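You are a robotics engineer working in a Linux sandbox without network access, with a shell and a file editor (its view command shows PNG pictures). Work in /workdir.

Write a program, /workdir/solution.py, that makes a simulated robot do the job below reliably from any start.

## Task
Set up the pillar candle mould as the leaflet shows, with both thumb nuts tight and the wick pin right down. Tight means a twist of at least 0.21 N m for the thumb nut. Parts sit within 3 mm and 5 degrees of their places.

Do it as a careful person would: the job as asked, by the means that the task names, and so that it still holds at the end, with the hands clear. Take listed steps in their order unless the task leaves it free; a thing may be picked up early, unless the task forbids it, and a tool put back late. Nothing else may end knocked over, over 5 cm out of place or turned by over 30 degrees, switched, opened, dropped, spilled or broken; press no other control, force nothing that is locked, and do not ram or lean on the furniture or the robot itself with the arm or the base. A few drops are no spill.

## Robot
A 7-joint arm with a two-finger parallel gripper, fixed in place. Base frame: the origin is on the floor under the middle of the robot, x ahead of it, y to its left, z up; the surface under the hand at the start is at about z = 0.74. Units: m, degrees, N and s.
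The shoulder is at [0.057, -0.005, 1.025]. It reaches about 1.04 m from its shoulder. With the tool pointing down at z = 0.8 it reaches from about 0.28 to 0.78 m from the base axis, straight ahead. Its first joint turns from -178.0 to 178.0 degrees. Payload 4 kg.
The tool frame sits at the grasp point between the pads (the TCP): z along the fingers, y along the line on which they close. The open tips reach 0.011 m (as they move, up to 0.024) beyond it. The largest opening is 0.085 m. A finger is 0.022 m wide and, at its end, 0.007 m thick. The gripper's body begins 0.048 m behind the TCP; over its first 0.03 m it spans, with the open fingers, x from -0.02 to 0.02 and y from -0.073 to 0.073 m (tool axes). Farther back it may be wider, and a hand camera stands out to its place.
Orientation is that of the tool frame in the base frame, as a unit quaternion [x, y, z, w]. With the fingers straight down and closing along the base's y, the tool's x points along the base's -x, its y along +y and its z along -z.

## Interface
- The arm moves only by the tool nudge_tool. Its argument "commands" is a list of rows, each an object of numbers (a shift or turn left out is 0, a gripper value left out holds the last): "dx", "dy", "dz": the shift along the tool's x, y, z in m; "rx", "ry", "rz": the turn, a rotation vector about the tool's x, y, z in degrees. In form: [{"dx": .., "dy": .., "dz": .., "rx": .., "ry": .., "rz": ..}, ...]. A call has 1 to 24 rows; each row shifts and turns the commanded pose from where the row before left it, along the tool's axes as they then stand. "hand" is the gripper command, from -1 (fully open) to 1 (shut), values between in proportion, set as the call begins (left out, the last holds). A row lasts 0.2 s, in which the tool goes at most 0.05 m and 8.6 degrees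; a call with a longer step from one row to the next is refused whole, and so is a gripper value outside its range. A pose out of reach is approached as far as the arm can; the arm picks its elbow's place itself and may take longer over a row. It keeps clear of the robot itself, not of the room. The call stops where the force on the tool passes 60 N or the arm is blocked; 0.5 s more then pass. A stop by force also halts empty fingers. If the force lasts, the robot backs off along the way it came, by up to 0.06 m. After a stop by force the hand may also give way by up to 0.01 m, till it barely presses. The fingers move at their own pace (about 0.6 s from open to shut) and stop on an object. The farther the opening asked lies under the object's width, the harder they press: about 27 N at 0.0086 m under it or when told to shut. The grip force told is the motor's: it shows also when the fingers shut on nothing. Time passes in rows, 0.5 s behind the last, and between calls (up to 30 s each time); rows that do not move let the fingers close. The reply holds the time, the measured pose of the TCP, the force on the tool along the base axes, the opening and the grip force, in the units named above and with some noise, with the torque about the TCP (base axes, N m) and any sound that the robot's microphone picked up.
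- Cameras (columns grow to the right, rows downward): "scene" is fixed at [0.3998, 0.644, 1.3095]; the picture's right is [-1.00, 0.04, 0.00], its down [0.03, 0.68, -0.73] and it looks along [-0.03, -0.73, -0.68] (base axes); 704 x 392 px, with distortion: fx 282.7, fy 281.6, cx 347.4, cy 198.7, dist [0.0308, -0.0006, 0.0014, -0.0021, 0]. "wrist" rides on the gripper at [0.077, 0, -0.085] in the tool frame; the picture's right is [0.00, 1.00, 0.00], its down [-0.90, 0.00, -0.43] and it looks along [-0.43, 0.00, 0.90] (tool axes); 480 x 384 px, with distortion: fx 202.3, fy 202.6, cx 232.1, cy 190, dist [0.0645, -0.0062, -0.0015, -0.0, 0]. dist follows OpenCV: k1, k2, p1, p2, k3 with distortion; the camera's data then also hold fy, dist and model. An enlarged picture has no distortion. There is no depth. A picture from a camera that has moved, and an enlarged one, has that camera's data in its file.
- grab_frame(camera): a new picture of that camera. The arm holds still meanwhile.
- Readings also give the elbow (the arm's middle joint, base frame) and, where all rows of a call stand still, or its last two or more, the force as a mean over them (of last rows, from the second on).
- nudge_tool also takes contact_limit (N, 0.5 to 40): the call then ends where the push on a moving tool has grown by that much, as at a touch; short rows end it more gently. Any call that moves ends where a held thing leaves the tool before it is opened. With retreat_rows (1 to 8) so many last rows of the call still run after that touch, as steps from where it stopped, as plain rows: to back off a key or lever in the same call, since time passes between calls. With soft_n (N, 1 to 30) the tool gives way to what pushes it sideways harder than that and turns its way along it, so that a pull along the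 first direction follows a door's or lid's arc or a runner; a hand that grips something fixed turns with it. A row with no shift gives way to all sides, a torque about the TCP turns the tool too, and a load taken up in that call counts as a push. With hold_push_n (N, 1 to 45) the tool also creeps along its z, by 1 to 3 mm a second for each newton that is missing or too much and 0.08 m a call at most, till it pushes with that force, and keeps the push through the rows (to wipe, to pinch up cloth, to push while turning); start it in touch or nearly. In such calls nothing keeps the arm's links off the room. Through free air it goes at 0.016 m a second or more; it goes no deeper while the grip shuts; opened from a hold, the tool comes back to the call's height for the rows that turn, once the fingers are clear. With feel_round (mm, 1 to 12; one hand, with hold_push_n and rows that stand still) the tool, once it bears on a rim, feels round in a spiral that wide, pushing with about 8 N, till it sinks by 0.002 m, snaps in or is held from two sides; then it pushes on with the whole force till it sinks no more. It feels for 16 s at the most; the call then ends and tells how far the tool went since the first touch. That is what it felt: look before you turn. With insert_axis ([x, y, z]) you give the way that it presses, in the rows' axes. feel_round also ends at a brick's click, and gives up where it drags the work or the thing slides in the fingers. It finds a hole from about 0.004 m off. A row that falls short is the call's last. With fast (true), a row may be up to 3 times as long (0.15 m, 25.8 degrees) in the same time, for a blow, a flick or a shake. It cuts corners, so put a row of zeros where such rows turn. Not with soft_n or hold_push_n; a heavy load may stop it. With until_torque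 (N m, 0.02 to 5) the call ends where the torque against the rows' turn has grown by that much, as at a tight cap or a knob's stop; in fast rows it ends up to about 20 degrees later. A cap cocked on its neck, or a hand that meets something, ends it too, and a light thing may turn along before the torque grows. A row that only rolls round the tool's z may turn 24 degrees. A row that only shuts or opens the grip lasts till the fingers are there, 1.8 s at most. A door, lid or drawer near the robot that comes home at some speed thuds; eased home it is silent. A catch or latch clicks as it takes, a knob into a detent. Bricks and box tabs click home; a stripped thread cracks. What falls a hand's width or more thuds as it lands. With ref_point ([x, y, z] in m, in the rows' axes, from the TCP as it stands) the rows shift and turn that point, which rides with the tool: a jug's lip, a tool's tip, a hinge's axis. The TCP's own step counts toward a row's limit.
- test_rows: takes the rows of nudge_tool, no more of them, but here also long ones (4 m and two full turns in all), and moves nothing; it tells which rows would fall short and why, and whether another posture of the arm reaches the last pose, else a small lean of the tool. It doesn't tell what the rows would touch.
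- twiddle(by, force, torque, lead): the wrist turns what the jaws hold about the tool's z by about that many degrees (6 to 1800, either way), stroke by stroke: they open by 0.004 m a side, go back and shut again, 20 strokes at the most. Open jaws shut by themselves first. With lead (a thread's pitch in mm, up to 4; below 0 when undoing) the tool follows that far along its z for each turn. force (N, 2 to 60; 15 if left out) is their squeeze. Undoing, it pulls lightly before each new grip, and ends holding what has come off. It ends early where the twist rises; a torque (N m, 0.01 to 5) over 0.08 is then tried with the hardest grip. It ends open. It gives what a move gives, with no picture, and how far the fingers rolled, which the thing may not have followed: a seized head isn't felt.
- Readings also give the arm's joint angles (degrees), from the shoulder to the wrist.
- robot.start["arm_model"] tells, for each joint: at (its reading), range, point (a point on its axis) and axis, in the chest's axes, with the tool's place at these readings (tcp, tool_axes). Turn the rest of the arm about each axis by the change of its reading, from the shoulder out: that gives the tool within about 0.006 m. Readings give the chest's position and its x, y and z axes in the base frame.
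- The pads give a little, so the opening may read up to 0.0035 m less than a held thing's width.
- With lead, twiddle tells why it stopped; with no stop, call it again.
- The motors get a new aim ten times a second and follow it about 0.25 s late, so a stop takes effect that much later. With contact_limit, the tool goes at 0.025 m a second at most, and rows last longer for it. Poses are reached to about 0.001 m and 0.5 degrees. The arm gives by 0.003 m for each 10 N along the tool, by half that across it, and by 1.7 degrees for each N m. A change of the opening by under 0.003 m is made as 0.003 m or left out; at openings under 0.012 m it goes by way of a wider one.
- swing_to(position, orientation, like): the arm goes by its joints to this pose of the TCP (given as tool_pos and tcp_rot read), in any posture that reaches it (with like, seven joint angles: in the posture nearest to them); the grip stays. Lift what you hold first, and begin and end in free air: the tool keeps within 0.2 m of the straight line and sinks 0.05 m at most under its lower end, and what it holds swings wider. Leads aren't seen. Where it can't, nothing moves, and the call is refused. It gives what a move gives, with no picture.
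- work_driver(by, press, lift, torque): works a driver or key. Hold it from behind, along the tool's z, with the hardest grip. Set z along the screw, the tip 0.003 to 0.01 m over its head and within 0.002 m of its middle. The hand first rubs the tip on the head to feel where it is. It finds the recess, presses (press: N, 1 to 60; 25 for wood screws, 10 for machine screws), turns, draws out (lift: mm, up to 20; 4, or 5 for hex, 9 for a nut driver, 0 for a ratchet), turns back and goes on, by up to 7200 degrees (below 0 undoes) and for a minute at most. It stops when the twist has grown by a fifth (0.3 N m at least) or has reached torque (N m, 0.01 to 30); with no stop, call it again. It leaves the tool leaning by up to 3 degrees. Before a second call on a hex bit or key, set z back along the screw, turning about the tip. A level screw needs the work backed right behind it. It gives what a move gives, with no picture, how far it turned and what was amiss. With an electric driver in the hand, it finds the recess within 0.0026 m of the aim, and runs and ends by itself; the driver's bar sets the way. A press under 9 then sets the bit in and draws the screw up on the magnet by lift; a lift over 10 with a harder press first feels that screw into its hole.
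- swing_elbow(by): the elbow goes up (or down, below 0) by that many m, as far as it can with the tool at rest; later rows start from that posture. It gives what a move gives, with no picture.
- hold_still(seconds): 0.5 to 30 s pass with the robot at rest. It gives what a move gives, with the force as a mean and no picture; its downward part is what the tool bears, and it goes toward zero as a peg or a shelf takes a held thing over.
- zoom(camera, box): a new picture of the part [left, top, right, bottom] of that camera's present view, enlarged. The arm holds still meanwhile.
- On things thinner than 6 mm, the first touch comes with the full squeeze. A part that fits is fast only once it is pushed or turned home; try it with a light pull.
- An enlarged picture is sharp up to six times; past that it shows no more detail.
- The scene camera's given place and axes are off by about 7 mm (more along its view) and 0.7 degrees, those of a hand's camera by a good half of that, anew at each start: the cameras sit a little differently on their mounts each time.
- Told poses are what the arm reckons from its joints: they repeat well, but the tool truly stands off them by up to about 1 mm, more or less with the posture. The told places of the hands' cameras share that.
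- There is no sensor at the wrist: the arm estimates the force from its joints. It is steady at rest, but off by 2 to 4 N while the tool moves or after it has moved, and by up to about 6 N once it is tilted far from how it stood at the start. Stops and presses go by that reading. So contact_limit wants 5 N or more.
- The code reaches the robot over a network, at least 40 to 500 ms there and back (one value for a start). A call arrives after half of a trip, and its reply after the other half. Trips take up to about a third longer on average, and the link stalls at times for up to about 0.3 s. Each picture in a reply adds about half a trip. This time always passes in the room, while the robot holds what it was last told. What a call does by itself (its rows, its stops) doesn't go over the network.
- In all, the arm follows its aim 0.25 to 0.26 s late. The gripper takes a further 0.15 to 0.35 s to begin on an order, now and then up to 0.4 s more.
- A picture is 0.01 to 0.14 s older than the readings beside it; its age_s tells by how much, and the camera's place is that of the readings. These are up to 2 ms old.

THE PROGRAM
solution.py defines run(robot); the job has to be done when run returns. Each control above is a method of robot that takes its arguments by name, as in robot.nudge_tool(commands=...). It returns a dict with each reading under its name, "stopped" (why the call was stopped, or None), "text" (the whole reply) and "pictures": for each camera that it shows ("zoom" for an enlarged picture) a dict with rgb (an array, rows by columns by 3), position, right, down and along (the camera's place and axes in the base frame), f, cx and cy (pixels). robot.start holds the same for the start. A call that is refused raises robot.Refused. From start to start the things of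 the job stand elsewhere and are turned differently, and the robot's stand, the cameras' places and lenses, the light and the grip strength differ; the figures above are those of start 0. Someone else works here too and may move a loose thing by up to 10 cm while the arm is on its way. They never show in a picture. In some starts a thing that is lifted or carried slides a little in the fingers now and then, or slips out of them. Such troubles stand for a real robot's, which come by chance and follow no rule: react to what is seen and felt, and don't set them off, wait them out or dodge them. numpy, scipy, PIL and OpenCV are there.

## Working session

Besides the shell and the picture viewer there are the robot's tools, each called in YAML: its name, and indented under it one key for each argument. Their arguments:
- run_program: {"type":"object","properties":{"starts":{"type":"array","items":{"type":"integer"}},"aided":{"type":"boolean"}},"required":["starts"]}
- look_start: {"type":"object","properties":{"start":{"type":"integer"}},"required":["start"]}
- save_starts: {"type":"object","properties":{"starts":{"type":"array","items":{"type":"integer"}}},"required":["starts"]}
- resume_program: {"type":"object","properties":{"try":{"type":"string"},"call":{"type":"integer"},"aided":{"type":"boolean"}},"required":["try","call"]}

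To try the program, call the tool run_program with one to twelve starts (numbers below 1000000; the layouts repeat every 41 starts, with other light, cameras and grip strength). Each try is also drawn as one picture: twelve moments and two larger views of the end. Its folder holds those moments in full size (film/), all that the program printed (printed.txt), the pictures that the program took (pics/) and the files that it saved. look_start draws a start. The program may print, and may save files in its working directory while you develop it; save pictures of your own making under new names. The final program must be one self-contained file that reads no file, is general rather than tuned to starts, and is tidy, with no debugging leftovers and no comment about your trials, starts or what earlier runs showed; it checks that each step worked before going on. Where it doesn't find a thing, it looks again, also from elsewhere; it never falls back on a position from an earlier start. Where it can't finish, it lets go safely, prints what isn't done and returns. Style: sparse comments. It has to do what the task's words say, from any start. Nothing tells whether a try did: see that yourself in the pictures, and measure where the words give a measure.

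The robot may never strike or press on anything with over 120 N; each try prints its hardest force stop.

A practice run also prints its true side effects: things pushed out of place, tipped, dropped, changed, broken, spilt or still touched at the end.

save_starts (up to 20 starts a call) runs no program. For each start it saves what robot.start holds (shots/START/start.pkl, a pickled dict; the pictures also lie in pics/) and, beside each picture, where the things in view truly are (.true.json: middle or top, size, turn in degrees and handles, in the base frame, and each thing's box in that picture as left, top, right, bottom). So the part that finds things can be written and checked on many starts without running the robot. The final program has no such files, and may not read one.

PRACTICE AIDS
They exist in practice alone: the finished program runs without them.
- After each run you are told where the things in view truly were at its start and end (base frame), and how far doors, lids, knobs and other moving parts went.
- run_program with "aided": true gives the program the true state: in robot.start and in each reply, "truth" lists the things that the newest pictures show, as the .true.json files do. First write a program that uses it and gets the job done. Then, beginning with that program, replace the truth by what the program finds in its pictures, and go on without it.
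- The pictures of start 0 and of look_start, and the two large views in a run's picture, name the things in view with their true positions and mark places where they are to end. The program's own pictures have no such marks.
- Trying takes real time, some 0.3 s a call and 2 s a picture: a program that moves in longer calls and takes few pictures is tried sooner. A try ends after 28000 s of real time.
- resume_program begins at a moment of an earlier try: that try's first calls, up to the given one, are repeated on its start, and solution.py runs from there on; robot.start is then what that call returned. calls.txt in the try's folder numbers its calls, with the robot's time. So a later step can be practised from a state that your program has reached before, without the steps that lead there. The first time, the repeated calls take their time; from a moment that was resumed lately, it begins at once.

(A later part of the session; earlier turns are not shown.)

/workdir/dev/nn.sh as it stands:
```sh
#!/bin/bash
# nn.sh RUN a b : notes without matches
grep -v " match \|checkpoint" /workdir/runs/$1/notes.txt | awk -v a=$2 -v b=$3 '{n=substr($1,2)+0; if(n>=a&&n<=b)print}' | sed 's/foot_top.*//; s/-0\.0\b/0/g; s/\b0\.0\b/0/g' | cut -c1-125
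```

run_program:
  starts: [0,1,3,5,7,9,10,13]
  aided: true

```text
start 0: the program ran to its end; ended at 1002 s after 427 calls; force stops 0; side effects: none; picture: runs/032_start0/film.png
truly, at the start (base frame, m): mould foot middle [0.597, 0.196, 0.81], turned -130.0 degrees; mould plug middle [0.354, 0.349, 0.751], turned -43.0 degrees; mould half middle [0.659, 0.393, 0.78], turned 132.0 degrees; mould clip middle [0.622, 0.051, 0.77], turned -87.0 degrees; mould half middle [0.462, 0.35, 0.78], turned 52.0 degrees; mould clip middle [0.551, 0.027, 0.77], turned -93.0 degrees; pouring collar middle [0.415, 0.443, 0.75], turned -93.0 degrees; mould bridge middle [0.42, 0.166, 0.751], turned -93.0 degrees; wick pin middle [0.559, -0.088, 0.81], turned -90.0 degrees; thumb nut middle [0.472, 0.138, 0.748], turned 96.0 degrees; thumb nut middle [0.472, -0.049, 0.748], turned -117.0 degrees; pin block middle [0.56, -0.089, 0.76], turned -90.0 degrees
truly, at the end (base frame, m): mould foot middle [0.597, 0.196, 0.81], turned -130.0 degrees; mould plug middle [0.597, 0.196, 0.767], turned 36.0 degrees; mould half middle [0.606, 0.207, 0.8], turned 50.0 degrees; mould clip middle [0.628, 0.17, 0.786], turned -132.0 degrees; mould half middle [0.588, 0.186, 0.8], turned -130.0 degrees; mould clip middle [0.567, 0.222, 0.786], turned 50.0 degrees; pouring collar middle [0.597, 0.197, 0.843], turned -59.0 degrees; mould bridge middle [0.597, 0.196, 0.865], turned -130.0 degrees; wick pin middle [0.597, 0.196, 0.831], turned -142.0 degrees; thumb nut middle [0.558, 0.15, 0.874], turned 121.0 degrees; thumb nut middle [0.636, 0.242, 0.874], turned 161.0 degrees; leaflet middle [0.881, 0.148, 0.873], turned -101.0 degrees; pin block middle [0.56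, -0.089, 0.76], turned -90.0 degrees
Trying again: injected slip of the half.
Trying again: injected slip of the collar.
Trying again: injected slip of the nut.
Trying again: injected slip of the pin.
The mould is set up.

start 1: the program ran to its end; ended at 973 s after 481 calls; force stops 0; side effects: none; picture: runs/032_start1/film.png
truly, at the start (base frame, m): mould foot middle [0.546, 0.119, 0.81], turned -13.0 degrees; mould plug middle [0.385, 0.36, 0.751], turned 35.0 degrees; mould half middle [0.5, 0.274, 0.78], turned 106.0 degrees; mould clip middle [0.532, 0.006, 0.77], turned -97.0 degrees; mould half middle [0.495, 0.359, 0.78], turned -69.0 degrees; mould clip middle [0.589, -0.076, 0.77], turned -72.0 degrees; pouring collar middle [0.358, 0.15, 0.75], turned 85.0 degrees; mould bridge middle [0.424, 0.155, 0.751], turned -94.0 degrees; wick pin middle [0.682, -0.127, 0.81], turned -104.0 degrees; thumb nut middle [0.341, -0.016, 0.748], turned 27.0 degrees; thumb nut middle [0.539, -0.047, 0.748], turned -132.0 degrees; pin block middle [0.682, -0.129, 0.76], turned -104.0 degrees; brown wax layer middle [0.65, -0.4, 0.748], turned -90.0 degrees; cream wax layer middle [0.735, -0.4, 0.746], turned -90.0 degrees
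truly, at the end (base frame, m): mould foot middle [0.546, 0.119, 0.81], turned -13.0 degrees; mould half middle [0.533, 0.123, 0.8], turned 167.0 degrees; mould clip middle [0.537, 0.08, 0.786], turned 167.0 degrees; mould half middle [0.56, 0.117, 0.8], turned -13.0 degrees; mould clip middle [0.555, 0.158, 0.786], turned -12.0 degrees; pouring collar middle [0.547, 0.119, 0.843], turned -112.0 degrees; mould bridge middle [0.546, 0.12, 0.865], turned 167.0 degrees; wick pin middle [0.682, -0.127, 0.81], turned -104.0 degrees; thumb nut middle [0.414, 0.139, 0.748], turned -61.0 degrees; thumb nut middle [0.605, 0.106, 0.875], turned -174.0 degrees; pin block middle [0.682, -0.129, 0.76], turned -104.0 degrees; leaflet middle [0.811, 0.162, 0.873], turned -94.0 degrees
Trying again: injected slip of the half.
Trying again: injected slip of the collar.
Trying again: the collar is not where it was.
Trying again: the bridge slipped out of the fingers.
Trying again: the nut slipped out of the fingers.
Trying again: the nut lies another way round.
Trying again: the fingers missed the nut.
Trying again: the nut slipped out of the fingers.
Trying again: the nut lies another way round.
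Stopped: there is no room to set the nut down. Not done: nut, nut, pin.
While withdrawing: there is no room to set the nut down.
While withdrawing: there is no room to set the nut down.
While withdrawing: the nut slipped out of the fingers.

start 3: the program ran to its end; ended at 1088 s after 470 calls; force stops 0; side effects: none; picture: runs/032_start3/film.png
truly, at the start (base frame, m): mould foot middle [0.508, 0.269, 0.81], turned -88.0 degrees; mould plug middle [0.637, 0.364, 0.751], turned 158.0 degrees; mould half middle [0.653, 0.101, 0.78], turned -75.0 degrees; mould clip middle [0.694, 0.238, 0.77], turned -66.0 degrees; mould half middle [0.342, 0.326, 0.78], turned 84.0 degrees; mould clip middle [0.563, 0.094, 0.77], turned -113.0 degrees; pouring collar middle [0.493, 0.432, 0.75], turned 26.0 degrees; mould bridge middle [0.42, 0.25, 0.751], turned -90.0 degrees; wick pin middle [0.524, 0.006, 0.81], turned -92.0 degrees; thumb nut middle [0.389, 0.108, 0.748], turned 34.0 degrees; thumb nut middle [0.446, 0.051, 0.748], turned 30.0 degrees
truly, at the end (base frame, m): mould foot middle [0.508, 0.269, 0.81], turned -88.0 degrees; mould plug middle [0.509, 0.269, 0.767], turned 157.0 degrees; mould half middle [0.509, 0.255, 0.8], turned -88.0 degrees; mould clip middle [0.548, 0.27, 0.786], turned -89.0 degrees; mould half middle [0.508, 0.283, 0.8], turned 92.0 degrees; mould clip middle [0.467, 0.267, 0.786], turned 92.0 degrees; pouring collar middle [0.509, 0.269, 0.843], turned -120.0 degrees; mould bridge middle [0.508, 0.269, 0.865], turned -88.0 degrees; wick pin middle [0.508, 0.269, 0.831], turned -155.0 degrees; thumb nut middle [0.506, 0.329, 0.874], turned 60.0 degrees; thumb nut middle [0.51, 0.209, 0.875], turned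 165.0 degrees; pin block middle [0.524, 0.004, 0.76], turned -92.0 degrees; leaflet middle [0.886, 0.229, 0.873], turned -99.0 degrees
Trying again: injected slip of the half.
Trying again: injected slip of the collar.
Trying again: injected slip of the nut.
Trying again: injected slip of the pin.
The mould is set up.

start 5: the program ran to its end; ended at 1072 s after 429 calls; force stops 0; side effects: none; picture: runs/032_start5/film.png
truly, at the start (base frame, m): mould foot middle [0.473, 0.226, 0.81], turned -87.0 degrees; mould plug middle [0.603, 0.32, 0.751], turned 96.0 degrees; mould half middle [0.626, 0.409, 0.78], turned 36.0 degrees; mould clip middle [0.542, 0.07, 0.77], turned -81.0 degrees; mould half middle [0.614, 0.099, 0.78], turned 111.0 degrees; mould clip middle [0.411, -0.003, 0.77], turned -100.0 degrees; pouring collar middle [0.48, 0.368, 0.75], turned -76.0 degrees; mould bridge middle [0.328, 0.244, 0.751], turned -108.0 degrees; wick pin middle [0.489, -0.115, 0.81], turned -101.0 degrees; thumb nut middle [0.39, 0.05, 0.748], turned 119.0 degrees; thumb nut middle [0.469, 0.03, 0.748], turned -120.0 degrees; pin block middle [0.49, -0.117, 0.76], turned -101.0 degrees
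truly, at the end (base frame, m): mould foot middle [0.473, 0.226, 0.81], turned -87.0 degrees; mould plug middle [0.473, 0.226, 0.767], turned -155.0 degrees; mould half middle [0.474, 0.212, 0.8], turned -87.0 degrees; mould clip middle [0.512, 0.228, 0.786], turned -86.0 degrees; mould half middle [0.472, 0.24, 0.8], turned 93.0 degrees; mould clip middle [0.433, 0.224, 0.786], turned 93.0 degrees; pouring collar middle [0.473, 0.226, 0.843], turned -137.0 degrees; mould bridge middle [0.473, 0.226, 0.865], turned -87.0 degrees; wick pin middle [0.473, 0.226, 0.831], turned -112.0 degrees; thumb nut middle [0.469, 0.286, 0.874], turned 80.0 degrees; thumb nut middle [0.476, 0.166, 0.875], turned 22.0 degrees; leaflet middle [0.818, 0.165, 0.873], turned -84.0 degrees; pin block middle [0.49, -0.117, 0.76], turned -101.0 degrees
Trying again: injected slip of the half.
Trying again: injected slip of the collar.
Trying again: injected slip of the nut.
Trying again: injected slip of the pin.
The mould is set up.

start 7: the program ran to its end; ended at 834 s after 428 calls; force stops 0; side effects: pm nut0 on the floor; picture: runs/032_start7/film.png
truly, at the start (base frame, m): mould foot middle [0.603, 0.142, 0.81], turned 4.0 degrees; mould plug middle [0.457, 0.249, 0.751], turned -72.0 degrees; mould half middle [0.582, 0.308, 0.78], turned 58.0 degrees; mould clip middle [0.542, -0.026, 0.77], turned -109.0 degrees; mould half middle [0.7, 0.302, 0.78], turned 46.0 degrees; mould clip middle [0.587, -0.001, 0.77], turned -80.0 degrees; pouring collar middle [0.443, 0.367, 0.75], turned 160.0 degrees; mould bridge middle [0.405, 0.126, 0.751], turned -82.0 degrees; wick pin middle [0.543, -0.133, 0.81], turned -52.0 degrees; thumb nut middle [0.37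, 0.009, 0.748], turned 7.0 degrees; thumb nut middle [0.468, 0.091, 0.748], turned -78.0 degrees
truly, at the end (base frame, m): mould foot middle [0.603, 0.142, 0.81], turned 4.0 degrees; mould half middle [0.589, 0.141, 0.8], turned -176.0 degrees; mould half middle [0.617, 0.143, 0.8], turned 4.0 degrees; mould clip middle [0.601, 0.182, 0.786], turned 4.0 degrees; pouring collar middle [0.604, 0.142, 0.843], turned 98.0 degrees; mould bridge middle [0.603, 0.142, 0.865], turned -176.0 degrees; wick pin middle [0.543, -0.133, 0.81], turned -52.0 degrees; thumb nut middle [0.543, 0.138, 0.875], turned -10.0 degrees
Trying again: the plug is not where it was.
Trying again: injected slip of the half.
Trying again: injected slip of the collar.
Trying again: injected slip of the nut.
Stopped: not found: nut. Not done: nut, nut, pin.

start 9: the program ran to its end; ended at 1090 s after 455 calls; force stops 0; side effects: none; picture: runs/032_start9/film.png
truly, at the start (base frame, m): mould foot middle [0.539, 0.218, 0.81], turned -99.0 degrees; mould plug middle [0.504, 0.049, 0.751], turned -97.0 degrees; mould half middle [0.638, 0.053, 0.78], turned -10.0 degrees; mould clip middle [0.638, 0.186, 0.77], turned -106.0 degrees; mould half middle [0.486, 0.402, 0.78], turned -25.0 degrees; mould clip middle [0.494, -0.038, 0.77], turned -102.0 degrees; pouring collar middle [0.697, 0.273, 0.75], turned 121.0 degrees; mould bridge middle [0.395, 0.182, 0.751], turned -65.0 degrees; wick pin middle [0.563, -0.112, 0.81], turned -117.0 degrees; thumb nut middle [0.372, 0.057, 0.748], turned 74.0 degrees; thumb nut middle [0.436, 0.019, 0.748], turned -151.0 degrees
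truly, at the end (base frame, m): mould foot middle [0.539, 0.218, 0.81], turned -99.0 degrees; mould plug middle [0.539, 0.219, 0.767], turned 25.0 degrees; mould half middle [0.541, 0.232, 0.8], turned 81.0 degrees; mould clip middle [0.578, 0.212, 0.786], turned -99.0 degrees; mould half middle [0.537, 0.204, 0.8], turned -99.0 degrees; mould clip middle [0.5, 0.225, 0.786], turned 80.0 degrees; pouring collar middle [0.539, 0.219, 0.843], turned 76.0 degrees; mould bridge middle [0.538, 0.218, 0.865], turned -99.0 degrees; wick pin middle [0.538, 0.218, 0.831], turned 148.0 degrees; thumb nut middle [0.548, 0.278, 0.874], turned 22.0 degrees; thumb nut middle [0.529, 0.159, 0.874], turned -46.0 degrees; leaflet middle [0.871, 0.147, 0.873], turned -85.0 degrees; pin block middle [0.564, -0.114, 0.76], turned -117.0 degrees
Trying again: the plug is not where it was.
Trying again: injected slip of the half.
Trying again: injected slip of the collar.
Trying again: injected slip of the nut.
Trying again: injected slip of the pin.
The mould is set up.

start 10: the program ran to its end; ended at 382 s after 197 calls; force stops 0; side effects: pm half0 on the floor; picture: runs/032_start10/film.png
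truly, at the start (base frame, m): mould foot middle [0.644, 0.371, 0.81], turned -39.0 degrees; mould plug middle [0.702, 0.132, 0.751], turned 87.0 degrees; mould half middle [0.423, 0.241, 0.78], turned -157.0 degrees; mould clip middle [0.598, 0.107, 0.77], turned -68.0 degrees; mould half middle [0.417, 0.357, 0.78], turned 122.0 degrees; mould clip middle [0.703, 0.05, 0.77], turned -117.0 degrees; pouring collar middle [0.431, 0.466, 0.75], turned -126.0 degrees; mould bridge middle [0.508, 0.245, 0.751], turned -92.0 degrees; wick pin middle [0.67, -0.1, 0.81], turned -115.0 degrees; thumb nut middle [0.553, 0.115, 0.748], turned 70.0 degrees; thumb nut middle [0.644, 0.169, 0.748], turned 176.0 degrees
truly, at the end (base frame, m): mould foot middle [0.623, 0.358, 0.81], turned -39.0 degrees; mould half middle [0.198, 0.273, 0.014], turned 157.0 degrees; mould clip middle [0.598, 0.107, 0.77], turned -68.0 degrees; mould half middle [0.613, 0.366, 0.8], turned 141.0 degrees; mould clip middle [0.703, 0.05, 0.77], turned -117.0 degrees; pouring collar middle [0.431, 0.466, 0.75], turned -126.0 degrees; mould bridge middle [0.508, 0.245, 0.751], turned -92.0 degrees; wick pin middle [0.67, -0.1, 0.81], turned -115.0 degrees; thumb nut middle [0.553, 0.115, 0.748], turned 70.0 degrees; thumb nut middle [0.644, 0.169, 0.748], turned 176.0 degrees; brown wax layer middle [0.7, -0.35, 0.748], turned -90.0 degrees
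Trying again: injected slip of the half.
Stopped: not found: half. Not done: collar, nut, nut, pin, clip, clip, bridge, half, half.

start 13: the program ran to its end; ended at 379 s after 185 calls; force stops 0; side effects: pm half0 on the floor; picture: runs/032_start13/film.png
truly, at the start (base frame, m): mould foot middle [0.669, 0.151, 0.81], turned 3.0 degrees; mould plug middle [0.533, 0.349, 0.751], turned -150.0 degrees; mould half middle [0.407, 0.139, 0.78], turned -140.0 degrees; mould clip middle [0.525, 0.034, 0.77], turned -122.0 degrees; mould half middle [0.618, 0.319, 0.78], turned 1.0 degrees; mould clip middle [0.756, 0.063, 0.77], turned -104.0 degrees; pouring collar middle [0.426, 0.286, 0.75], turned 169.0 degrees; mould bridge middle [0.507, 0.158, 0.751], turned -61.0 degrees; wick pin middle [0.531, -0.164, 0.81], turned -115.0 degrees; thumb nut middle [0.431, 0.033, 0.748], turned -62.0 degrees; thumb nut middle [0.577, 0.003, 0.748], turned 62.0 degrees
truly, at the end (base frame, m): mould foot middle [0.669, 0.151, 0.81], turned 3.0 degrees; mould plug middle [0.669, 0.151, 0.767], turned 168.0 degrees; mould clip middle [0.525, 0.034, 0.77], turned -122.0 degrees; mould half middle [0.683, 0.151, 0.8], turned 2.0 degrees; mould clip middle [0.756, 0.063, 0.77], turned -104.0 degrees; pouring collar middle [0.426, 0.286, 0.75], turned 169.0 degrees; mould bridge middle [0.507, 0.158, 0.751], turned -61.0 degrees; wick pin middle [0.531, -0.164, 0.81], turned -115.0 degrees; thumb nut middle [0.431, 0.033, 0.748], turned -62.0 degrees; thumb nut middle [0.577, 0.003, 0.748], turned 62.0 degrees; brown wax layer middle [0.7, -0.4, 0.748], turned -90.0 degrees
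Trying again: injected slip of the half.
Stopped: not found: half. Not done: collar, nut, nut, pin, clip, clip, bridge, half, half.
```

```bash
cd /workdir; dev/nn.sh 032_start1 340 500 | grep -v "freer" | cut -c1-125 | sed -n '/slipped/,$p' | tail -62
```

```text
#393 SETBACK the nut slipped out of the fingers
#395 o158 see nut q0.03 n171 d <0.9 3.1 0|0 0 0> 
#404 o160 found nut q0.82 n783 d <0 -0.4 0|-2.6 0.6 3.4> 
#406 o161 see nut q0.54 n174 d <-0.6 -1.7 0|0 0 0.2> 
#406 plan nut 1.31
#409 o163 see nut q0.44 n174 d <2.4 1.6 0|0 0 -0.3> 
#411 o166 see nut q0.43 n175 d <3.3 0 0|0 0 0> 
#411 o169 own nut q0.37 n348 d <2.9 0.1 -0.5|0 0 -0.2> 
#411 o170 rival nut q0.66 n481 d <-1.1 0 -1.0|0 0 1.5> 
#411 SETBACK the nut lies another way round
#411 plan nut inf
#411 plan nut inf
#411 plan nut 5.62
#415 o171 see nut q0.54 n241 d <0.3 -0.4 0|0 0 0> 
#417 o173 see nut q0.55 n166 d <-3.0 0.3 0|0 0 0> 
#417 o175 own nut q0.49 n408 d <0.7 0.1 -1.2|0 0 -1.6> 
#417 o176 rival nut q0.32 n340 d <-2.9 -0.2 -1.3|0 0 -1.9> 
#419 down [0.1 -0.2 0.6]mm [2.1 -2.0 2.0]
#420 grip 0 [2.5 -1.4 1.0]
#421 SETBACK the fingers missed the nut
#423 o177 see nut q0.04 n241 d <-4.2 -2.9 0|0 0 0> err[-24.3 0.1 1.0] tilt=180 
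#432 o180 found nut q0.77 n1301 d <0.7 0.8 0|0 0 0> err[0.3 0.1 0.5] tilt=180 
#434 o181 see nut q0.79 n242 d <-0.2 -0.1 0|0 0 0> err[0.1 0 0.5] tilt=180 
#434 plan nut inf
#434 plan nut inf
#434 plan nut 5.62
#437 o182 see nut q0.76 n242 d <0.5 -0.1 0|0 0 0> err[0.5 -0.1 0.5] tilt=180 
#439 o183 see nut q0.65 n168 d <-1.8 0 0|0 0 0> err[-1.3 -0.1 0.5] tilt=180 
#441 down [0.1 0.4 0.9]mm [-0.6 2.8 -2.7]
#442 grip 0.03 [-0.4 2.9 -2.3]
#443 o185 held nut q0.77 n136 d <1.0 0.1 0|0 0 0> err[0.9 -0.2 0.5] tilt=180 
#445 plan nut 6.75
#447 SETBACK the nut slipped out of the fingers
#449 o186 see nut q0.02 n236 d <1.0 -4.6 0|0 0 0> err[55.8 30.9 163.7] tilt=180 
#458 o188 found nut q0.86 n756 d <-0.2 -0.5 0|0 0 0> err[-0.2 -0.6 0.5] tilt=180 
#460 o189 see nut q0.57 n168 d <0 -0.3 0|0 0 0> err[-0.2 -0.9 0.5] tilt=180 
#460 plan nut 0.0551
#463 o191 see nut q0.58 n171 d <0.5 0.4 0|0 0 0> err[1.3 -0.1 0.5] tilt=180 
#465 o193 see nut q0.33 n177 d <2.0 -0.2 0|0 0 0> err[3.2 -0.3 0.5] tilt=180 
#465 o196 own nut q0.37 n347 d <0 0 -0.1|0 0 0> err[1.3 -0.1 0.4] tilt=180 
#465 o197 rival nut q0.61 n484 d <-1.4 0 -0.8|0 0 -1.4> err[-0.2 0 -0.3] tilt=180 
#465 SETBACK the nut lies another way round
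#465 plan nut inf
#465 plan nut inf
#465 plan nut 5.62
#470 o198 see nut q0.77 n241 d <0.9 -0.1 0|0 0 0> err[0.8 -0.1 0.5] tilt=180 
#472 o199 see nut q0.63 n166 d <-2.3 -0.3 0|0 0 0> err[-1.5 -0.4 0.5] tilt=180 
#474 down [0.1 0 1.3]mm [-0.5 4.1 -0.5]
#475 grip 0.03 [-0.6 4.2 -0.1]
#476 o201 held nut q0.70 n138 d <1.4 -0.1 0|0 0 0> err[1.0 -0.3 0.5] tilt=180 
```

```bash
cd /workdir; grep -h "INJECTED\|found" runs/032_start{0,3,5,7,9,10,13}/notes.txt | awk '{n=substr($1,2)+0; if(n>26)print}' | sed 's/ d <[^>]*>//; s/err\[[^]]*\]//' | cut -c1-90
```

```text
#89 INJECTED half <454.1 339.4 861.1|-0.1 -0.0 51.9>
#100 o36 found half q0.84 n1278  tilt=90 foot_top_z=[0.732, 0.776]
#228 INJECTED collar <438.8 409.8 898.1|-0.2 0.1 14.6>
#239 o91 found collar q0.90 n1791  tilt=0 foot_top_z=[0.74, 0.761]
#320 INJECTED nut <471.8 -48.3 879.5|-0.1 -0.1 -0.0>
#331 o129 found nut q0.86 n849  tilt=0 foot_top_z=[0.74, 0.757]
#382 INJECTED pin <558.1 -88.6 841.2|-1.1 0.1 0.2>
#395 o152 found pin q0.86 n766  tilt=1 foot_top_z=[0.746, 0.875]
#90 INJECTED half <341.2 312.3 861.1|0.2 0.0 85.1>
#101 o36 found half q0.84 n1105  tilt=90 foot_top_z=[0.732, 0.776]
#231 INJECTED collar <499.2 366.7 898.0|-0.1 -0.1 12.7>
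#242 o89 found collar q0.81 n1533  tilt=180 foot_top_z=[0.74, 0.761]
#362 INJECTED nut <389.7 107.7 879.6|0.1 -0.1 0.1>
#373 o142 found nut q0.85 n996  tilt=0 foot_top_z=[0.74, 0.757]
#425 INJECTED pin <523.9 2.9 841.5|-0.5 2.4 87.7>
#438 o165 found pin q0.71 n796  tilt=3 foot_top_z=[0.745, 0.875]
#89 INJECTED half <619.4 86.3 861.0|0.2 -0.2 112.7>
#100 o36 found half q0.80 n1359  tilt=90 foot_top_z=[0.732, 0.776]
#216 INJECTED collar <477.8 320.8 898.1|-0.1 0.0 1.9>
#227 o90 found collar q0.91 n1461  tilt=0 foot_top_z=[0.74, 0.761]
#308 INJECTED nut <390.0 49.9 879.6|0.0 0.0 -89.3>
#319 o128 found nut q0.84 n516  tilt=0 foot_top_z=[0.74, 0.757]
#383 INJECTED pin <489.3 -117.1 841.4|-0.5 1.7 78.9>
#396 o154 found pin q0.80 n789  tilt=3 foot_top_z=[0.745, 0.875]
#41 o18 found plug q0.84 n575  tilt=0 foot_top_z=[0.74, 0.762]
#106 INJECTED half <575.8 296.5 860.9|-0.1 -0.0 58.8>
#117 o43 found half q0.80 n1306  tilt=90 foot_top_z=[0.732, 0.776]
#241 INJECTED collar <483.0 311.7 898.0|0.0 0.1 -14.1>
#252 o96 found collar q0.85 n1703  tilt=0 foot_top_z=[0.74, 0.761]
#333 INJECTED nut <370.6 8.5 879.5|0.2 0.1 -89.8>
#371 o134 found nut q0.58 n156  tilt=0 foot_top_z=[0.866, 0.883]
#41 o18 found plug q0.87 n569  tilt=0 foot_top_z=[0.74, 0.762]
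#108 INJECTED half <626.3 54.8 861.0|0.0 0.1 -7.8>
#119 o45 found half q0.83 n1159  tilt=90 foot_top_z=[0.732, 0.776]
#237 INJECTED collar <644.8 255.2 898.0|-0.0 0.1 -10.6>
#248 o104 found collar q0.93 n1608  tilt=0 foot_top_z=[0.74, 0.761]
#329 INJECTED nut <372.6 57.7 879.5|0.3 -0.1 -1.6>
#340 o143 found nut q0.71 n943  tilt=90 foot_top_z=[0.736, 0.773]
#410 INJECTED pin <563.2 -115.0 841.3|-1.0 2.5 62.3>
#423 o180 found pin q0.73 n798  tilt=3 foot_top_z=[0.746, 0.875]
#104 INJECTED half <434.4 245.3 861.1|-0.1 -0.0 -158.0>
#90 INJECTED half <416.8 148.6 861.0|0.0 -0.1 -140.5>
#128 o36 found half q0.63 n494  tilt=0 foot_top_z=[0.76, 0.84]
```

```bash
cd /workdir && ls && cat build.sh && wc src/*.py && cat src/70_job.py
```

```text
__pycache__
bak
build.sh
dev
pics
runs
shots
solution.py
src
start0
#!/bin/bash
# build.sh final | build.sh [extra.py] | build.sh resume RUNDIR CALL [extra.py]
cd /workdir
if [ "$1" = final ]; then cat src/*.py | grep -v '#DEV' > solution.py
elif [ "$1" = resume ]; then (cat src/[1-3]*.py dev/hooks.py src/[4-9]*.py $4; echo; echo "STATE=($3,'$(base64 -w0 $2/state$(printf %03d $3).pkl)')"; cat dev/wrap.py) > solution.py
else cat src/[1-3]*.py dev/hooks.py src/[4-9]*.py $1 dev/wrap.py > solution.py; fi
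python3 -m py_compile solution.py
  134   475  3623 src/10_geom.py
  334  1959 13808 src/20_parts.py
  301  2002 15897 src/30_vision.py
  157  1183  7999 src/50_plan.py
   86   465  3824 src/55_bench.py
  154   779  7125 src/58_arm.py
  266  1725 14366 src/60_eyes.py
  506  2735 24381 src/70_job.py
 1938 11323 91023 total


# Where each part goes, in the foot's axes (a nut: where its thread starts), in the leaflet's order.
SEATS = {
    PLUG: [shift(z=0.016)],
    HALF: [turn('z', a) @ shift(x=-0.0002, z=0.020) for a in (0, 180)],
    CLIP: [turn('z', a) @ shift(y=0.0402, z=0.016) for a in (0, 180)],
    COLLAR: [shift(z=0.0928)],
    BRIDGE: [shift(z=0.1137)],
    NUT: [shift(x=x, z=0.133) for x in (-0.06, 0.06)],
    PIN: [shift(z=0.0263)],
}
# How far over its seat a part first meets the work, and which fitted part it has to be lined up with.
ENTRY = {PLUG: 0.0105, HALF: 0.080, CLIP: 0.084, COLLAR: 0.0072, BRIDGE: 0.0263, NUT: 0.007, PIN: 0.1094}
GUIDE = {CLIP: HALF, COLLAR: HALF, PIN: BRIDGE}
# Spans for a held part that has sunk or swung between the pads.
SUNK, SWUNG = (0, 0.6, 4, 0.7, 1.2, 1.5), (7, 0.5, 10, 1, 20, 1)
PROBES = (0, 0), (1.1, 0), (-1.1, 0), (0, 1.4), (0, -1.4)
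BRIDGE_TOP = 0.1257
BLOCK_DEPTH = 0.0333
PITCH = 1.25
TORQUES = 0.29, 0.29, 0.25, 0.225
SLACK = 0.0018
# How far from the shoulder these seats may lie: the hand has to stand upright over them, or nearly.
SEAT_REACH = {NUT: 0.698, CLIP: 0.708}


def overreach(foot):
    return max(norm((foot @ seat)[:2, 3] - SHOULDER[:2]) - limit for shape, limit in SEAT_REACH.items() for seat in SEATS[shape])


def lift_of(shape, pose):
    """How far a part has to go straight up before it is free."""
    if not standing(pose):
        return 0.01
    if pose[2, 3] > TABLE + 0.012:
        return ENTRY[shape] + 0.003
    return BLOCK_DEPTH + 0.005 if shape is PIN else 0.01


class Job:
    def __init__(self, robot):
        self.robot, self.arm, self.bench = robot, Arm(robot), Bench()
        self.eyes = Eyes(robot, self.arm, self.bench)
        self.foot = self.bench.foot
        self.finishing = {PLUG: self.press, HALF: self.square, CLIP: self.square, NUT: self.tighten, PIN: self.press}

    # Taking and leaving

    def clear_grasp(self, thing, grasp):
        """The tool's pose for a grasp, if that is still clear after the part has been measured anew."""
        if access_cost(thing.shape, thing.pose, grasp, self.bench.cloud(thing), 0, -0.7) == np.inf:
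            raise Setback(f'the way to the {thing.shape.name} is not clear')
        return thing.pose @ grasp.tool

    def reach_for(self, thing, grasp, level=None):
        """Brings the open fingers round a part, looking on the way whether it is still there."""
        arm, eyes = self.arm, self.eyes
        arm.rise()
        arm.grip(grasp.open)
        arm.travel(pulled_in(arm.aloft(thing.pose @ grasp.tool)))
        views = eyes.glance(thing, (6, 6, 0, 0, 0, 6))
        tool = self.clear_grasp(thing, grasp)
        hover = (level or thing.skin()[:, 2].max()) + 0.008 - arm.bottom(tool)
        arm.move(*[T for T in arm.ascent(tool)[::-1] if T[2, 3] > tool[2, 3] + hover], pulled_in(raised(tool, hover)))
        eyes.glance(thing, (3, 3, 0, 0, 0, 3), views)
        tool = self.clear_grasp(thing, grasp)
        arm.move(pulled_in(raised(tool, hover - 0.005)))
        arm.move(raised(tool, 0.0008), step=0.003, contact_limit=8)
        note('down', arm.pose[:3, 3] - tool[:3, 3], arm.force)  #DEV
        if norm(arm.pose[:3, 3] - tool[:3, 3]) > 0.003:
            raise Setback(f'the fingers did not get round the {thing.shape.name}')

    def take_hold(self, thing, grasp, level=None):
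        arm = self.arm
        self.reach_for(thing, grasp, level)
        arm.grasp = copy.copy(grasp)
        if thing.shape is HALF and grasp.width > 0.05:
            # The wall of a half that lies flanges down is steep enough to hold only right at the flanges.
            arm.grip(0.057)
            arm.move(raised(arm.aim, -0.006), step=0.001, contact_limit=6)
        arm.grip(0)
        note('grip', arm.opening, arm.force)  #DEV
        if abs(arm.opening - grasp.width) > 0.0045:
            thing.lost = True
            arm.release()
            raise Setback(f'the fingers missed the {thing.shape.name}')
        arm.held, arm.grasp.tool, thing.fallen = thing, inv(thing.pose) @ arm.pose, False

    def measure_hold(self, *spans):
        """Finds how the part lies in the fingers, and tells if it could.

        One picture tells depth poorly, so a freer fit counts only where it is clearly better.
        """
        arm, thing = self.arm, self.arm.held
        views = [self.eyes.look(thing.skin(), 0.012)]
        first, *freer = (self.eyes.fit_held(span, views) for span in spans or (SUNK, SWUNG))
        best = max([first] + [fit for fit in freer if fit.rated(first) > first.quality + 0.1], key=lambda fit: fit.rated(first))
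        if best.quality < MATCH:
            fits = [self.eyes.fit_held(span, views) for span in ((4, 3, 4, 3, 4, 20), (12, 1, 16, 0, 40, 0), (8, 3, 10, 10, 25, 12))]
            best = max([best] + [fit for fit in fits if fit.rated(first) > best.quality + 0.1], key=lambda fit: fit.rated(first))
        if best.quality > 0.42:
            thing.pose, arm.grasp.tool = best.pose, inv(best.pose) @ arm.pose
        return best.quality > 0.42

    def pick(self, thing, plan):
        arm = self.arm
        grasp, thing.pose, _ = plan
        thing.failed_grips.append(thing.pose @ grasp.tool)
        self.take_hold(thing, grasp)
        sway = 4 if lean(thing.pose) > 3 else 2 if thing.shape is PIN else 0
        if self.eyes.sight(thing, arm.pose) >= IN_VIEW and not self.measure_hold((2, 2, 0, sway, sway, 4)):
            thing.lost = True
            arm.release()
            raise Setback(f'the {thing.shape.name} is not gripped as planned')
        arm.move(raised(arm.aim, lift_of(thing.shape, thing.pose)), step=0.01)
        thing.failed_grips.clear()

    def places(self, thing, upright):
        """Clear poses to leave a part in, standing or lying."""
        shape = thing.shape
        if upright and shape is PIN:
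            return twins(PIN, self.bench.loose(BLOCK)[0].pose @ IN_BLOCK)
        rests = [np.eye(4)] if upright else [T for rest, _ in shape.rests if lean(rest) > 45 for T in twins(shape, rest)]
        return [shift(*spot, TABLE) @ turn('z', a) @ rest
                for spot in self.bench.free_spots(thing) for a in range(0, 360, 30) for rest in rests]

    def plan_move(self, thing, pose, goals):
        lifts = [lift_of(thing.shape, T) for T in [pose] + goals[:1]]
        plan = functools.partial(plan_transfer, thing.shape, pose, goals, self.bench.cloud(thing), lifts)
        return goals and (thing.failed_grips and plan(thing.failed_grips) or plan([]))

    def choose_place(self, thing):
        """Where to leave the held part: upright if that can be done, and so that the next move can be made from there."""
        shape, cloud = thing.shape, self.bench.cloud(thing)
        for upright in (True, False):
            options = [(access_cost(shape, T, self.arm.grasp, cloud, lift_of(shape, T), 0.5), T) for T in self.places(thing, upright)]
            poses = [T for cost, T in sorted(options, key=lambda option: option[0]) if cost < np.inf]
            onward = self.seat_poses(shape) if upright else self.places(thing, True)
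            if poses:
                return next((T for T in poses[:12] if self.plan_move(thing, T, onward)), poses[0])
        raise Trouble(f'there is no room to set the {shape.name} down')

    def set_down(self):
        arm, thing = self.arm, self.arm.held
        arm.rise()
        pose = self.choose_place(thing)
        lift = lift_of(thing.shape, pose)
        arm.travel(pulled_in(raised(pose, lift + 0.025) @ arm.grasp.tool))
        known = self.measure_hold()
        if known and thing.shape is PIN and standing(pose):
            block = self.bench.loose(BLOCK)[0]
            self.eyes.glance(block, (4, 4, 0, 0, 0, 4))
            pose[:2, 3] = block.pose[:2, 3]
            if not self.push_home(pose, BLOCK_DEPTH):
                raise Setback('the pin does not go into its block')
        else:
            arm.move(raised(pose, 0.008 if known else 0.03) @ arm.grasp.tool)
            arm.move(raised(pose, -0.004 if known else -0.015) @ arm.grasp.tool, step=0.002, contact_limit=6)
            note('set down', inv(pose) @ thing.pose, arm.force)  #DEV
        arm.release()
        thing.pose, thing.lost, thing.fallen = pose, not known, not standing(pose)
        arm.move(pulled_in(raised(arm.aim, 0.03)), step=0.01)
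        arm.rise()

    def move_aside(self, things):
        """Takes the first of the things that can be gripped to a clear place, and stands it up if it has fallen."""
        for thing in things:
            if thing.shape in (FOOT, BLOCK) or thing.seat is not None or thing.shape is PIN and standing(thing.pose):
                continue
            for upright in (True,) if standing(thing.pose) else (True, False):
                plan = thing.moves < 8 and self.plan_move(thing, thing.pose, self.places(thing, upright))
                if plan:
                    thing.moves += 1
                    self.pick(thing, plan)
                    self.set_down()
                    return
        raise Trouble(f'the {things[0].shape.name} cannot be gripped where it is')

    def plan_slide(self):
        """The least shift of the foot that brings all seats within reach, and the things in its way."""
        foot = self.foot
        others = [(t, t.skin()) for t in self.bench.known(foot) + [self.bench.leaflet] if t.seat is None]
        options = []
        for dx, dy, a in itertools.product(np.arange(-0.12, 0.02, 0.004), np.arange(-0.04, 0.041, 0.01), range(-20, 21, 5)):
            way = apply(turn('z', azimuth(foot.pose[:3, 3])), np.array([dx, dy, 0]))
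            goal = shift(*way) @ foot.pose @ turn('z', a)
            if overreach(goal) < -0.005:
                options.append((norm(way) + abs(a) * MM + (norm(way) > 0.042), goal))
        best = np.inf, None, None
        for cost, goal in sorted(options, key=lambda option: option[0]):
            if cost < best[0]:
                blocking = [t for t, skin in others if gap([(FOOT, goal)], skin) < 0.008]
                cost += sum(np.inf if t.shape in (BLOCK, PIN, LEAFLET) else 0.03 for t in blocking)
                best = min(best, (cost, goal, blocking), key=lambda option: option[0])
        if best[1] is None:
            raise Trouble('the foot is out of reach and there is no room to slide it')
        note('slide foot', best[1][:3, 3] - foot.pose[:3, 3], heading(inv(foot.pose) @ best[1]), [t.shape.name for t in best[2]])  #DEV
        return best[1:]

    def bring_foot_in(self):
        arm, foot = self.arm, self.foot
        goal, blocking = self.plan_slide()
        if blocking:
            self.move_aside(blocking)
            return
        studs = foot.skin()[foot.skin()[:, 2] > TABLE + 0.03]
        self.take_hold(foot, plan_touch(FOOT, foot.pose, grasps(FOOT), np.vstack([self.bench.cloud(foot), studs])), TABLE + 0.026)
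        way = goal[:3, 3] - foot.pose[:3, 3]
        arm.move(shift(*way / (norm(way) + MM) * 0.002) @ goal @ inv(foot.pose) @ arm.pose, step=0.002, contact_limit=30)
        arm.move(arm.pose)
        arm.release()
        foot.pose = shift(*foot.pose[:2, 3], TABLE) @ turn('z', heading(foot.pose))
        arm.rise()
        self.eyes.inspect(foot, (6, 6, 0, 0, 0, 4))

    # Fitting

    def free_seats(self, shape):
        return [S for S in SEATS[shape]
                if not any(apart(S, t.seat) < 0.01 and (shape is not HALF or angle_between(S, t.seat) < 90)
                           for t in self.bench.fitted(shape))]

    def target(self, shape, seat):
        """A seat's pose, shifted to meet the parts that guide to it as they really stand."""
        goal = self.foot.pose @ seat
        mouth = raised(goal, ENTRY[shape])[:3, 3]
        offsets = [apply(t.pose @ inv(self.foot.pose @ t.seat), mouth) - mouth
                   for t in self.bench.fitted(GUIDE.get(shape, FOOT))]
        return shift(*np.mean(offsets, 0)[:2]) @ goal if offsets else goal

    def measure_work(self, shape):
        self.eyes.glance(self.foot, (4, 4, 0, 0, 0, 2))
        guides = self.bench.fitted(GUIDE.get(shape, FOOT))
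        if guides:
            points = np.vstack([t.skin() for t in guides])
            views = [self.eyes.look(points[points[:, 2] > points[:, 2].max() - 0.012])]
            for guide in guides:
                guide.pose = self.foot.pose @ guide.seat
            for guide in guides:
                fit = self.eyes.fit(guide, (1.5, 1.5, 0, 0, 0, 2), views)
                if fit.quality > MATCH:
                    guide.pose = fit.pose

    def push_home(self, goal, height):
        """Lowers the held part into its seat from a height, trying a little to each side where it catches."""
        arm, shape = self.arm, self.arm.held.shape
        mouth = height
        for x, y in PROBES:
            tool = goal @ shift(x * MM, y * MM) @ arm.grasp.tool
            arm.move(raised(tool, height + 0.003), step=0.004)
            for force in (7, 16):
                arm.move(raised(tool, -0.003), step=0.002, contact_limit=force)
                height = arm.pose[2, 3] - tool[2, 3]
                note('in', x, y, force, inv(goal)[:3, :3] @ (arm.pose[:3, 3] - tool[:3, 3]), arm.force)  #DEV
                if height < 0.0018 or height > mouth - 0.004 or shape is PLUG:
                    break
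            if height < (0.0045 if shape is CLIP else 0.0033):
                return True
            arm.move(raised(tool, height + 0.003), step=0.004)
        return False

    def lower_half(self, goal):
        """Takes a half down beside the plug and the other half, then in."""
        aside = goal @ shift(x=0.0027) @ self.arm.grasp.tool
        self.arm.move(raised(aside, ENTRY[HALF] + 0.003))
        return not self.arm.move(raised(aside, 0.013), step=0.004, contact_limit=8) and self.push_home(goal, 0.006)

    def insert(self, thing, seat):
        arm, shape = self.arm, thing.shape
        for _ in range(2):
            if not self.measure_hold():
                return False
            self.measure_work(shape)
            if access_cost(shape, self.foot.pose @ seat, arm.grasp, self.bench.cloud(thing), ENTRY[shape] + 0.003, 0) == np.inf:
                return False
            over = raised(self.target(shape, seat), ENTRY[shape] + 0.009) @ arm.grasp.tool
            arm.move(*[T for T in arm.ascent(over)[::-1] if T[2, 3] < arm.aim[2, 3] + 0.005], pulled_in(over))
            if not self.measure_hold():
                return False
            goal = self.target(shape, seat)
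            if self.lower_half(goal) if shape is HALF else self.push_home(goal, ENTRY[shape]):
                return True
            arm.move(raised(arm.aim, over[2, 3] - 0.006 - arm.aim[2, 3]), step=0.004)
            arm.rise()
        return False

    def check_seat(self, thing, seat):
        """Looks whether a part that was let go sits in its place."""
        thing.pose = self.foot.pose @ seat
        thing.seat = seat
        self.eyes.inspect(thing, (3, 3, 3 if thing.shape in (PLUG, PIN, NUT) else 0, 0, 0, 4))
        note('seated', thing.shape.name, inv(self.foot.pose @ seat) @ thing.pose)  #DEV
        if apart(thing.pose, self.foot.pose @ seat) > 0.004:
            thing.seat = None
            raise Setback(f'the {thing.shape.name} is not in its seat')

    def seat_poses(self, shape):
        return [T for S in self.free_seats(shape) for T in twins(shape, self.foot.pose @ S)]

    def fetch(self, shape):
        """Picks up a part so that it can be fitted, or else makes that easier."""
        things = sorted(self.bench.loose(shape), key=lambda t: (standing(t.pose), -apart(t.pose, shift(*SHOULDER))))
        for thing in things if standing(things[0].pose) else ():
            plan = self.plan_move(thing, thing.pose, self.seat_poses(shape))
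            if plan:
                self.pick(thing, plan)
                return
        self.move_aside(things[:1 + standing(things[0].pose)] + self.bench.neighbours(things[0]))

    def fit_held(self):
        arm, thing, shape = self.arm, self.arm.held, self.arm.held.shape
        _, goal = best_access(shape, self.seat_poses(shape), arm.grasp, self.bench.cloud(thing), ENTRY[shape] + 0.003, spare=0.6)
        if goal is None:
            self.set_down()
            return
        seat = inv(self.foot.pose) @ goal
        arm.travel(pulled_in(arm.aloft(goal @ arm.grasp.tool)))
        if not self.insert(thing, seat):
            self.set_down()
            raise Setback(f'the {shape.name} does not go into its seat')
        if shape is NUT and lean(arm.pose) < 2:
            arm.held, thing.seat = None, seat
            self.run_down(thing)
            return
        arm.release()
        arm.move(pulled_in(raised(arm.aim, 0.04)), step=0.01)
        self.check_seat(thing, seat)

    # Finishing a fitted part

    def press(self, thing):
        """Presses on the top of the plug or the pin with the fingertips, which also tells how high it stands."""
        arm, shape = self.arm, thing.shape
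        top = np.array([0, 0, shape.levels[-1]])
        home = self.foot.pose @ thing.seat
        home[:2, 3] = apply(thing.pose, top)[:2]
        opening = 0.02 if shape is PLUG else 0.0
        tool = home @ plan_touch(shape, home, [Grasp(top, 0, tilt, opening, 0, 0) for tilt in (0, -8, 8, -16, 16)],
                                 self.bench.cloud(thing)).tool
        arm.travel(raised(tool, 0.016))
        arm.grip(opening)
        arm.move(raised(tool, 0.008))
        for options in ({'contact_limit': 25}, {'contact_limit': 40}, {'hold_push_n': 45}):
            if 'contact_limit' in options:
                arm.move(raised(tool, -0.016), step=0.001, **options)
            else:
                arm.follow([arm.aim] * 12, **options)
            proud = arm.pose[2, 3] - tool[2, 3]
            note('pressed', proud * 1000, arm.force)  #DEV
            arm.move(raised(tool, max(proud, 0) + 0.002), step=0.004)
            if proud < -0.0004:
                break
        arm.move(raised(tool, 0.016))
        if proud > 0.001:
            raise Setback(f'the {shape.name} is not right down')

    def misfit(self, thing):
        """Looks from above how far a fitted part is shifted or turned, as a share of what is allowed."""
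        thing.pose = self.foot.pose @ thing.seat
        self.eyes.inspect(thing, (3, 3, 0, 0, 0, 7))
        error = inv(self.foot.pose @ thing.seat) @ thing.pose
        note('misfit', thing.shape.name, error)  #DEV
        return max(norm(error[:2, 3]) / 0.003, abs(heading(error)) / 5)

    def view_work(self):
        side = np.clip(roll(self.arm.pose), -130, 130)
        self.arm.travel(self.eyes.vantage(self.foot.pose[:3, 3], side, 0.18))
        self.eyes.measure(self.foot, (4, 4, 0, 0, 0, 2))

    def square(self, thing):
        """Sets a half or a clip right in its place, where it has some play."""
        arm = self.arm
        for limit in (0.45, 0.6, 0.9):
            self.view_work()
            if self.misfit(thing) < limit:
                return
            grasp = plan_touch(thing.shape, thing.pose, grasps(thing.shape), self.bench.cloud(thing))
            self.take_hold(thing, grasp)
            goal = self.foot.pose @ thing.seat @ grasp.tool
            arm.move(raised(goal, arm.pose[2, 3] - goal[2, 3]), step=0.001, contact_limit=10)
            arm.release()
            thing.pose = self.foot.pose @ thing.seat
        self.view_work()
        if self.misfit(thing) > 1:
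            print(f'A {thing.shape.name} stays askew.')

    def slack(self, nut):
        """How far a nut stands over the bridge."""
        return nut.pose[2, 3] - self.foot.pose[2, 3] - BRIDGE_TOP

    def twiddle(self, nut, **options):
        arm = self.arm
        if apart(arm.pose, nut.pose) > 0.003 or arm.pose[2, 3] > nut.pose[2, 3] + 0.033 or lean(arm.pose) > 2:
            self.reach_for(nut, plan_touch(NUT, nut.pose, grasps(NUT)[:1], self.bench.cloud(nut)))
        reply = arm.call('twiddle', lead=PITCH, **options)
        nut.pose = raised(nut.pose, -min(reply['fingers rolled'] / 360 * PITCH * MM, self.slack(nut)))
        self.eyes.measure(nut, (2, 2, 5, 0, 0, 0))
        note('twiddle', options, reply['stopped'], reply['fingers rolled'], reply['strokes'], 'slack', self.slack(nut) * 1000, arm.pose[:3, 3] - nut.pose[:3, 3])  #DEV
        return reply

    def run_down(self, nut):
        """Spins a nut down to just over the bridge, which would rock on the collar if one side were pressed."""
        left = (nut.seat[2, 3] - BRIDGE_TOP) / MM / PITCH * 360
        for _ in range(8):
            reply = self.twiddle(nut, by=min(1800, left, max(60, (self.slack(nut) / MM + 1) / PITCH * 360)))
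            left -= reply['fingers rolled']
            if left < 30 or reply['stopped'] or self.slack(nut) < 0:
                if self.slack(nut) < SLACK:
                    return
                left = (self.slack(nut) / MM - 0.8) / PITCH * 360
        raise Trouble('a thumb nut does not run down its stud')

    def tighten(self, nut):
        for torque in TORQUES:
            if 'torque asked for' in (self.twiddle(nut, by=720, torque=torque)['stopped'] or ''):
                break
        else:
            raise Trouble('a thumb nut does not get tight')
        if self.slack(nut) > SLACK + 0.0007:
            raise Trouble('a thumb nut is stuck short of the bridge')

    # The whole

    def next_step(self):
        """Does the next thing that is due; tells if there was one."""
        bench = self.bench
        high_nuts = [t for t in bench.fitted(NUT) if not t.finished and self.slack(t) > SLACK]
        if bench.ground is None:
            self.eyes.survey()
        elif any(t.lost for t in bench.things):
            self.eyes.find_lost()
        elif overreach(self.foot.pose) > 0 and not bench.fitted() and not self.arm.held:
            self.bring_foot_in()
        elif high_nuts:
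            self.run_down(high_nuts[0])
        else:
            return self.follow_leaflet()
        return True

    def follow_leaflet(self):
        held = self.arm.held
        for shape in SEATS:
            due = [t for t in self.bench.fitted(shape) if shape in self.finishing and not t.finished]
            if held and held.shape is shape:
                self.fit_held()
            elif held and (due or self.bench.loose(shape)):
                self.set_down()
            elif self.bench.loose(shape):
                self.fetch(shape)
            elif due:
                thing = min(due, key=lambda t: apart(t.pose, self.arm.pose))
                self.finishing[shape](thing)
                thing.finished = True
            else:
                continue
            return True
        return False

    def assemble(self):
        setbacks = []
        for _ in range(120):
            checkpoint(self)  #DEV
            try:
                if not self.next_step():
                    return
            except Setback as setback:
                note('SETBACK', setback)  #DEV
                setbacks.append(str(setback))
                if setbacks.count(setbacks[-1]) > 6:
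                    raise Trouble(setback) from None
                print(f'Trying again: {setback}.')
        raise Trouble('the steps make no headway')

    def undone(self):
        """The parts that are not fitted or not finished."""
        return [t.shape.name for t in self.bench.things
                if t.shape in SEATS and (t.seat is None or t.lost or t.shape in self.finishing and not t.finished)]

    def let_go(self):
        """Lowers the held part straight down till it bears on something."""
        arm = self.arm
        arm.move(raised(arm.aim, TABLE - 0.01 - arm.bottom(arm.aim)), step=0.004, contact_limit=6)
        arm.release()

    def withdraw(self):
        """Leaves what the hand holds on the table and takes the hand clear."""
        for leave in (self.set_down, self.set_down, self.let_go):
            try:
                if self.arm.held:
                    leave()
                self.arm.rise(0.06)
                return
            except (Setback, Trouble) as reason:
                print(f'While withdrawing: {reason}.')


def run(robot):
    job = Job(robot)
    restore(job)  #DEV
    try:
        job.assemble()
        print('The mould is set up.')
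    except Trouble as trouble:
        print(f'Stopped: {trouble}. Not done: {", ".join(job.undone())}.')
    job.withdraw()
```

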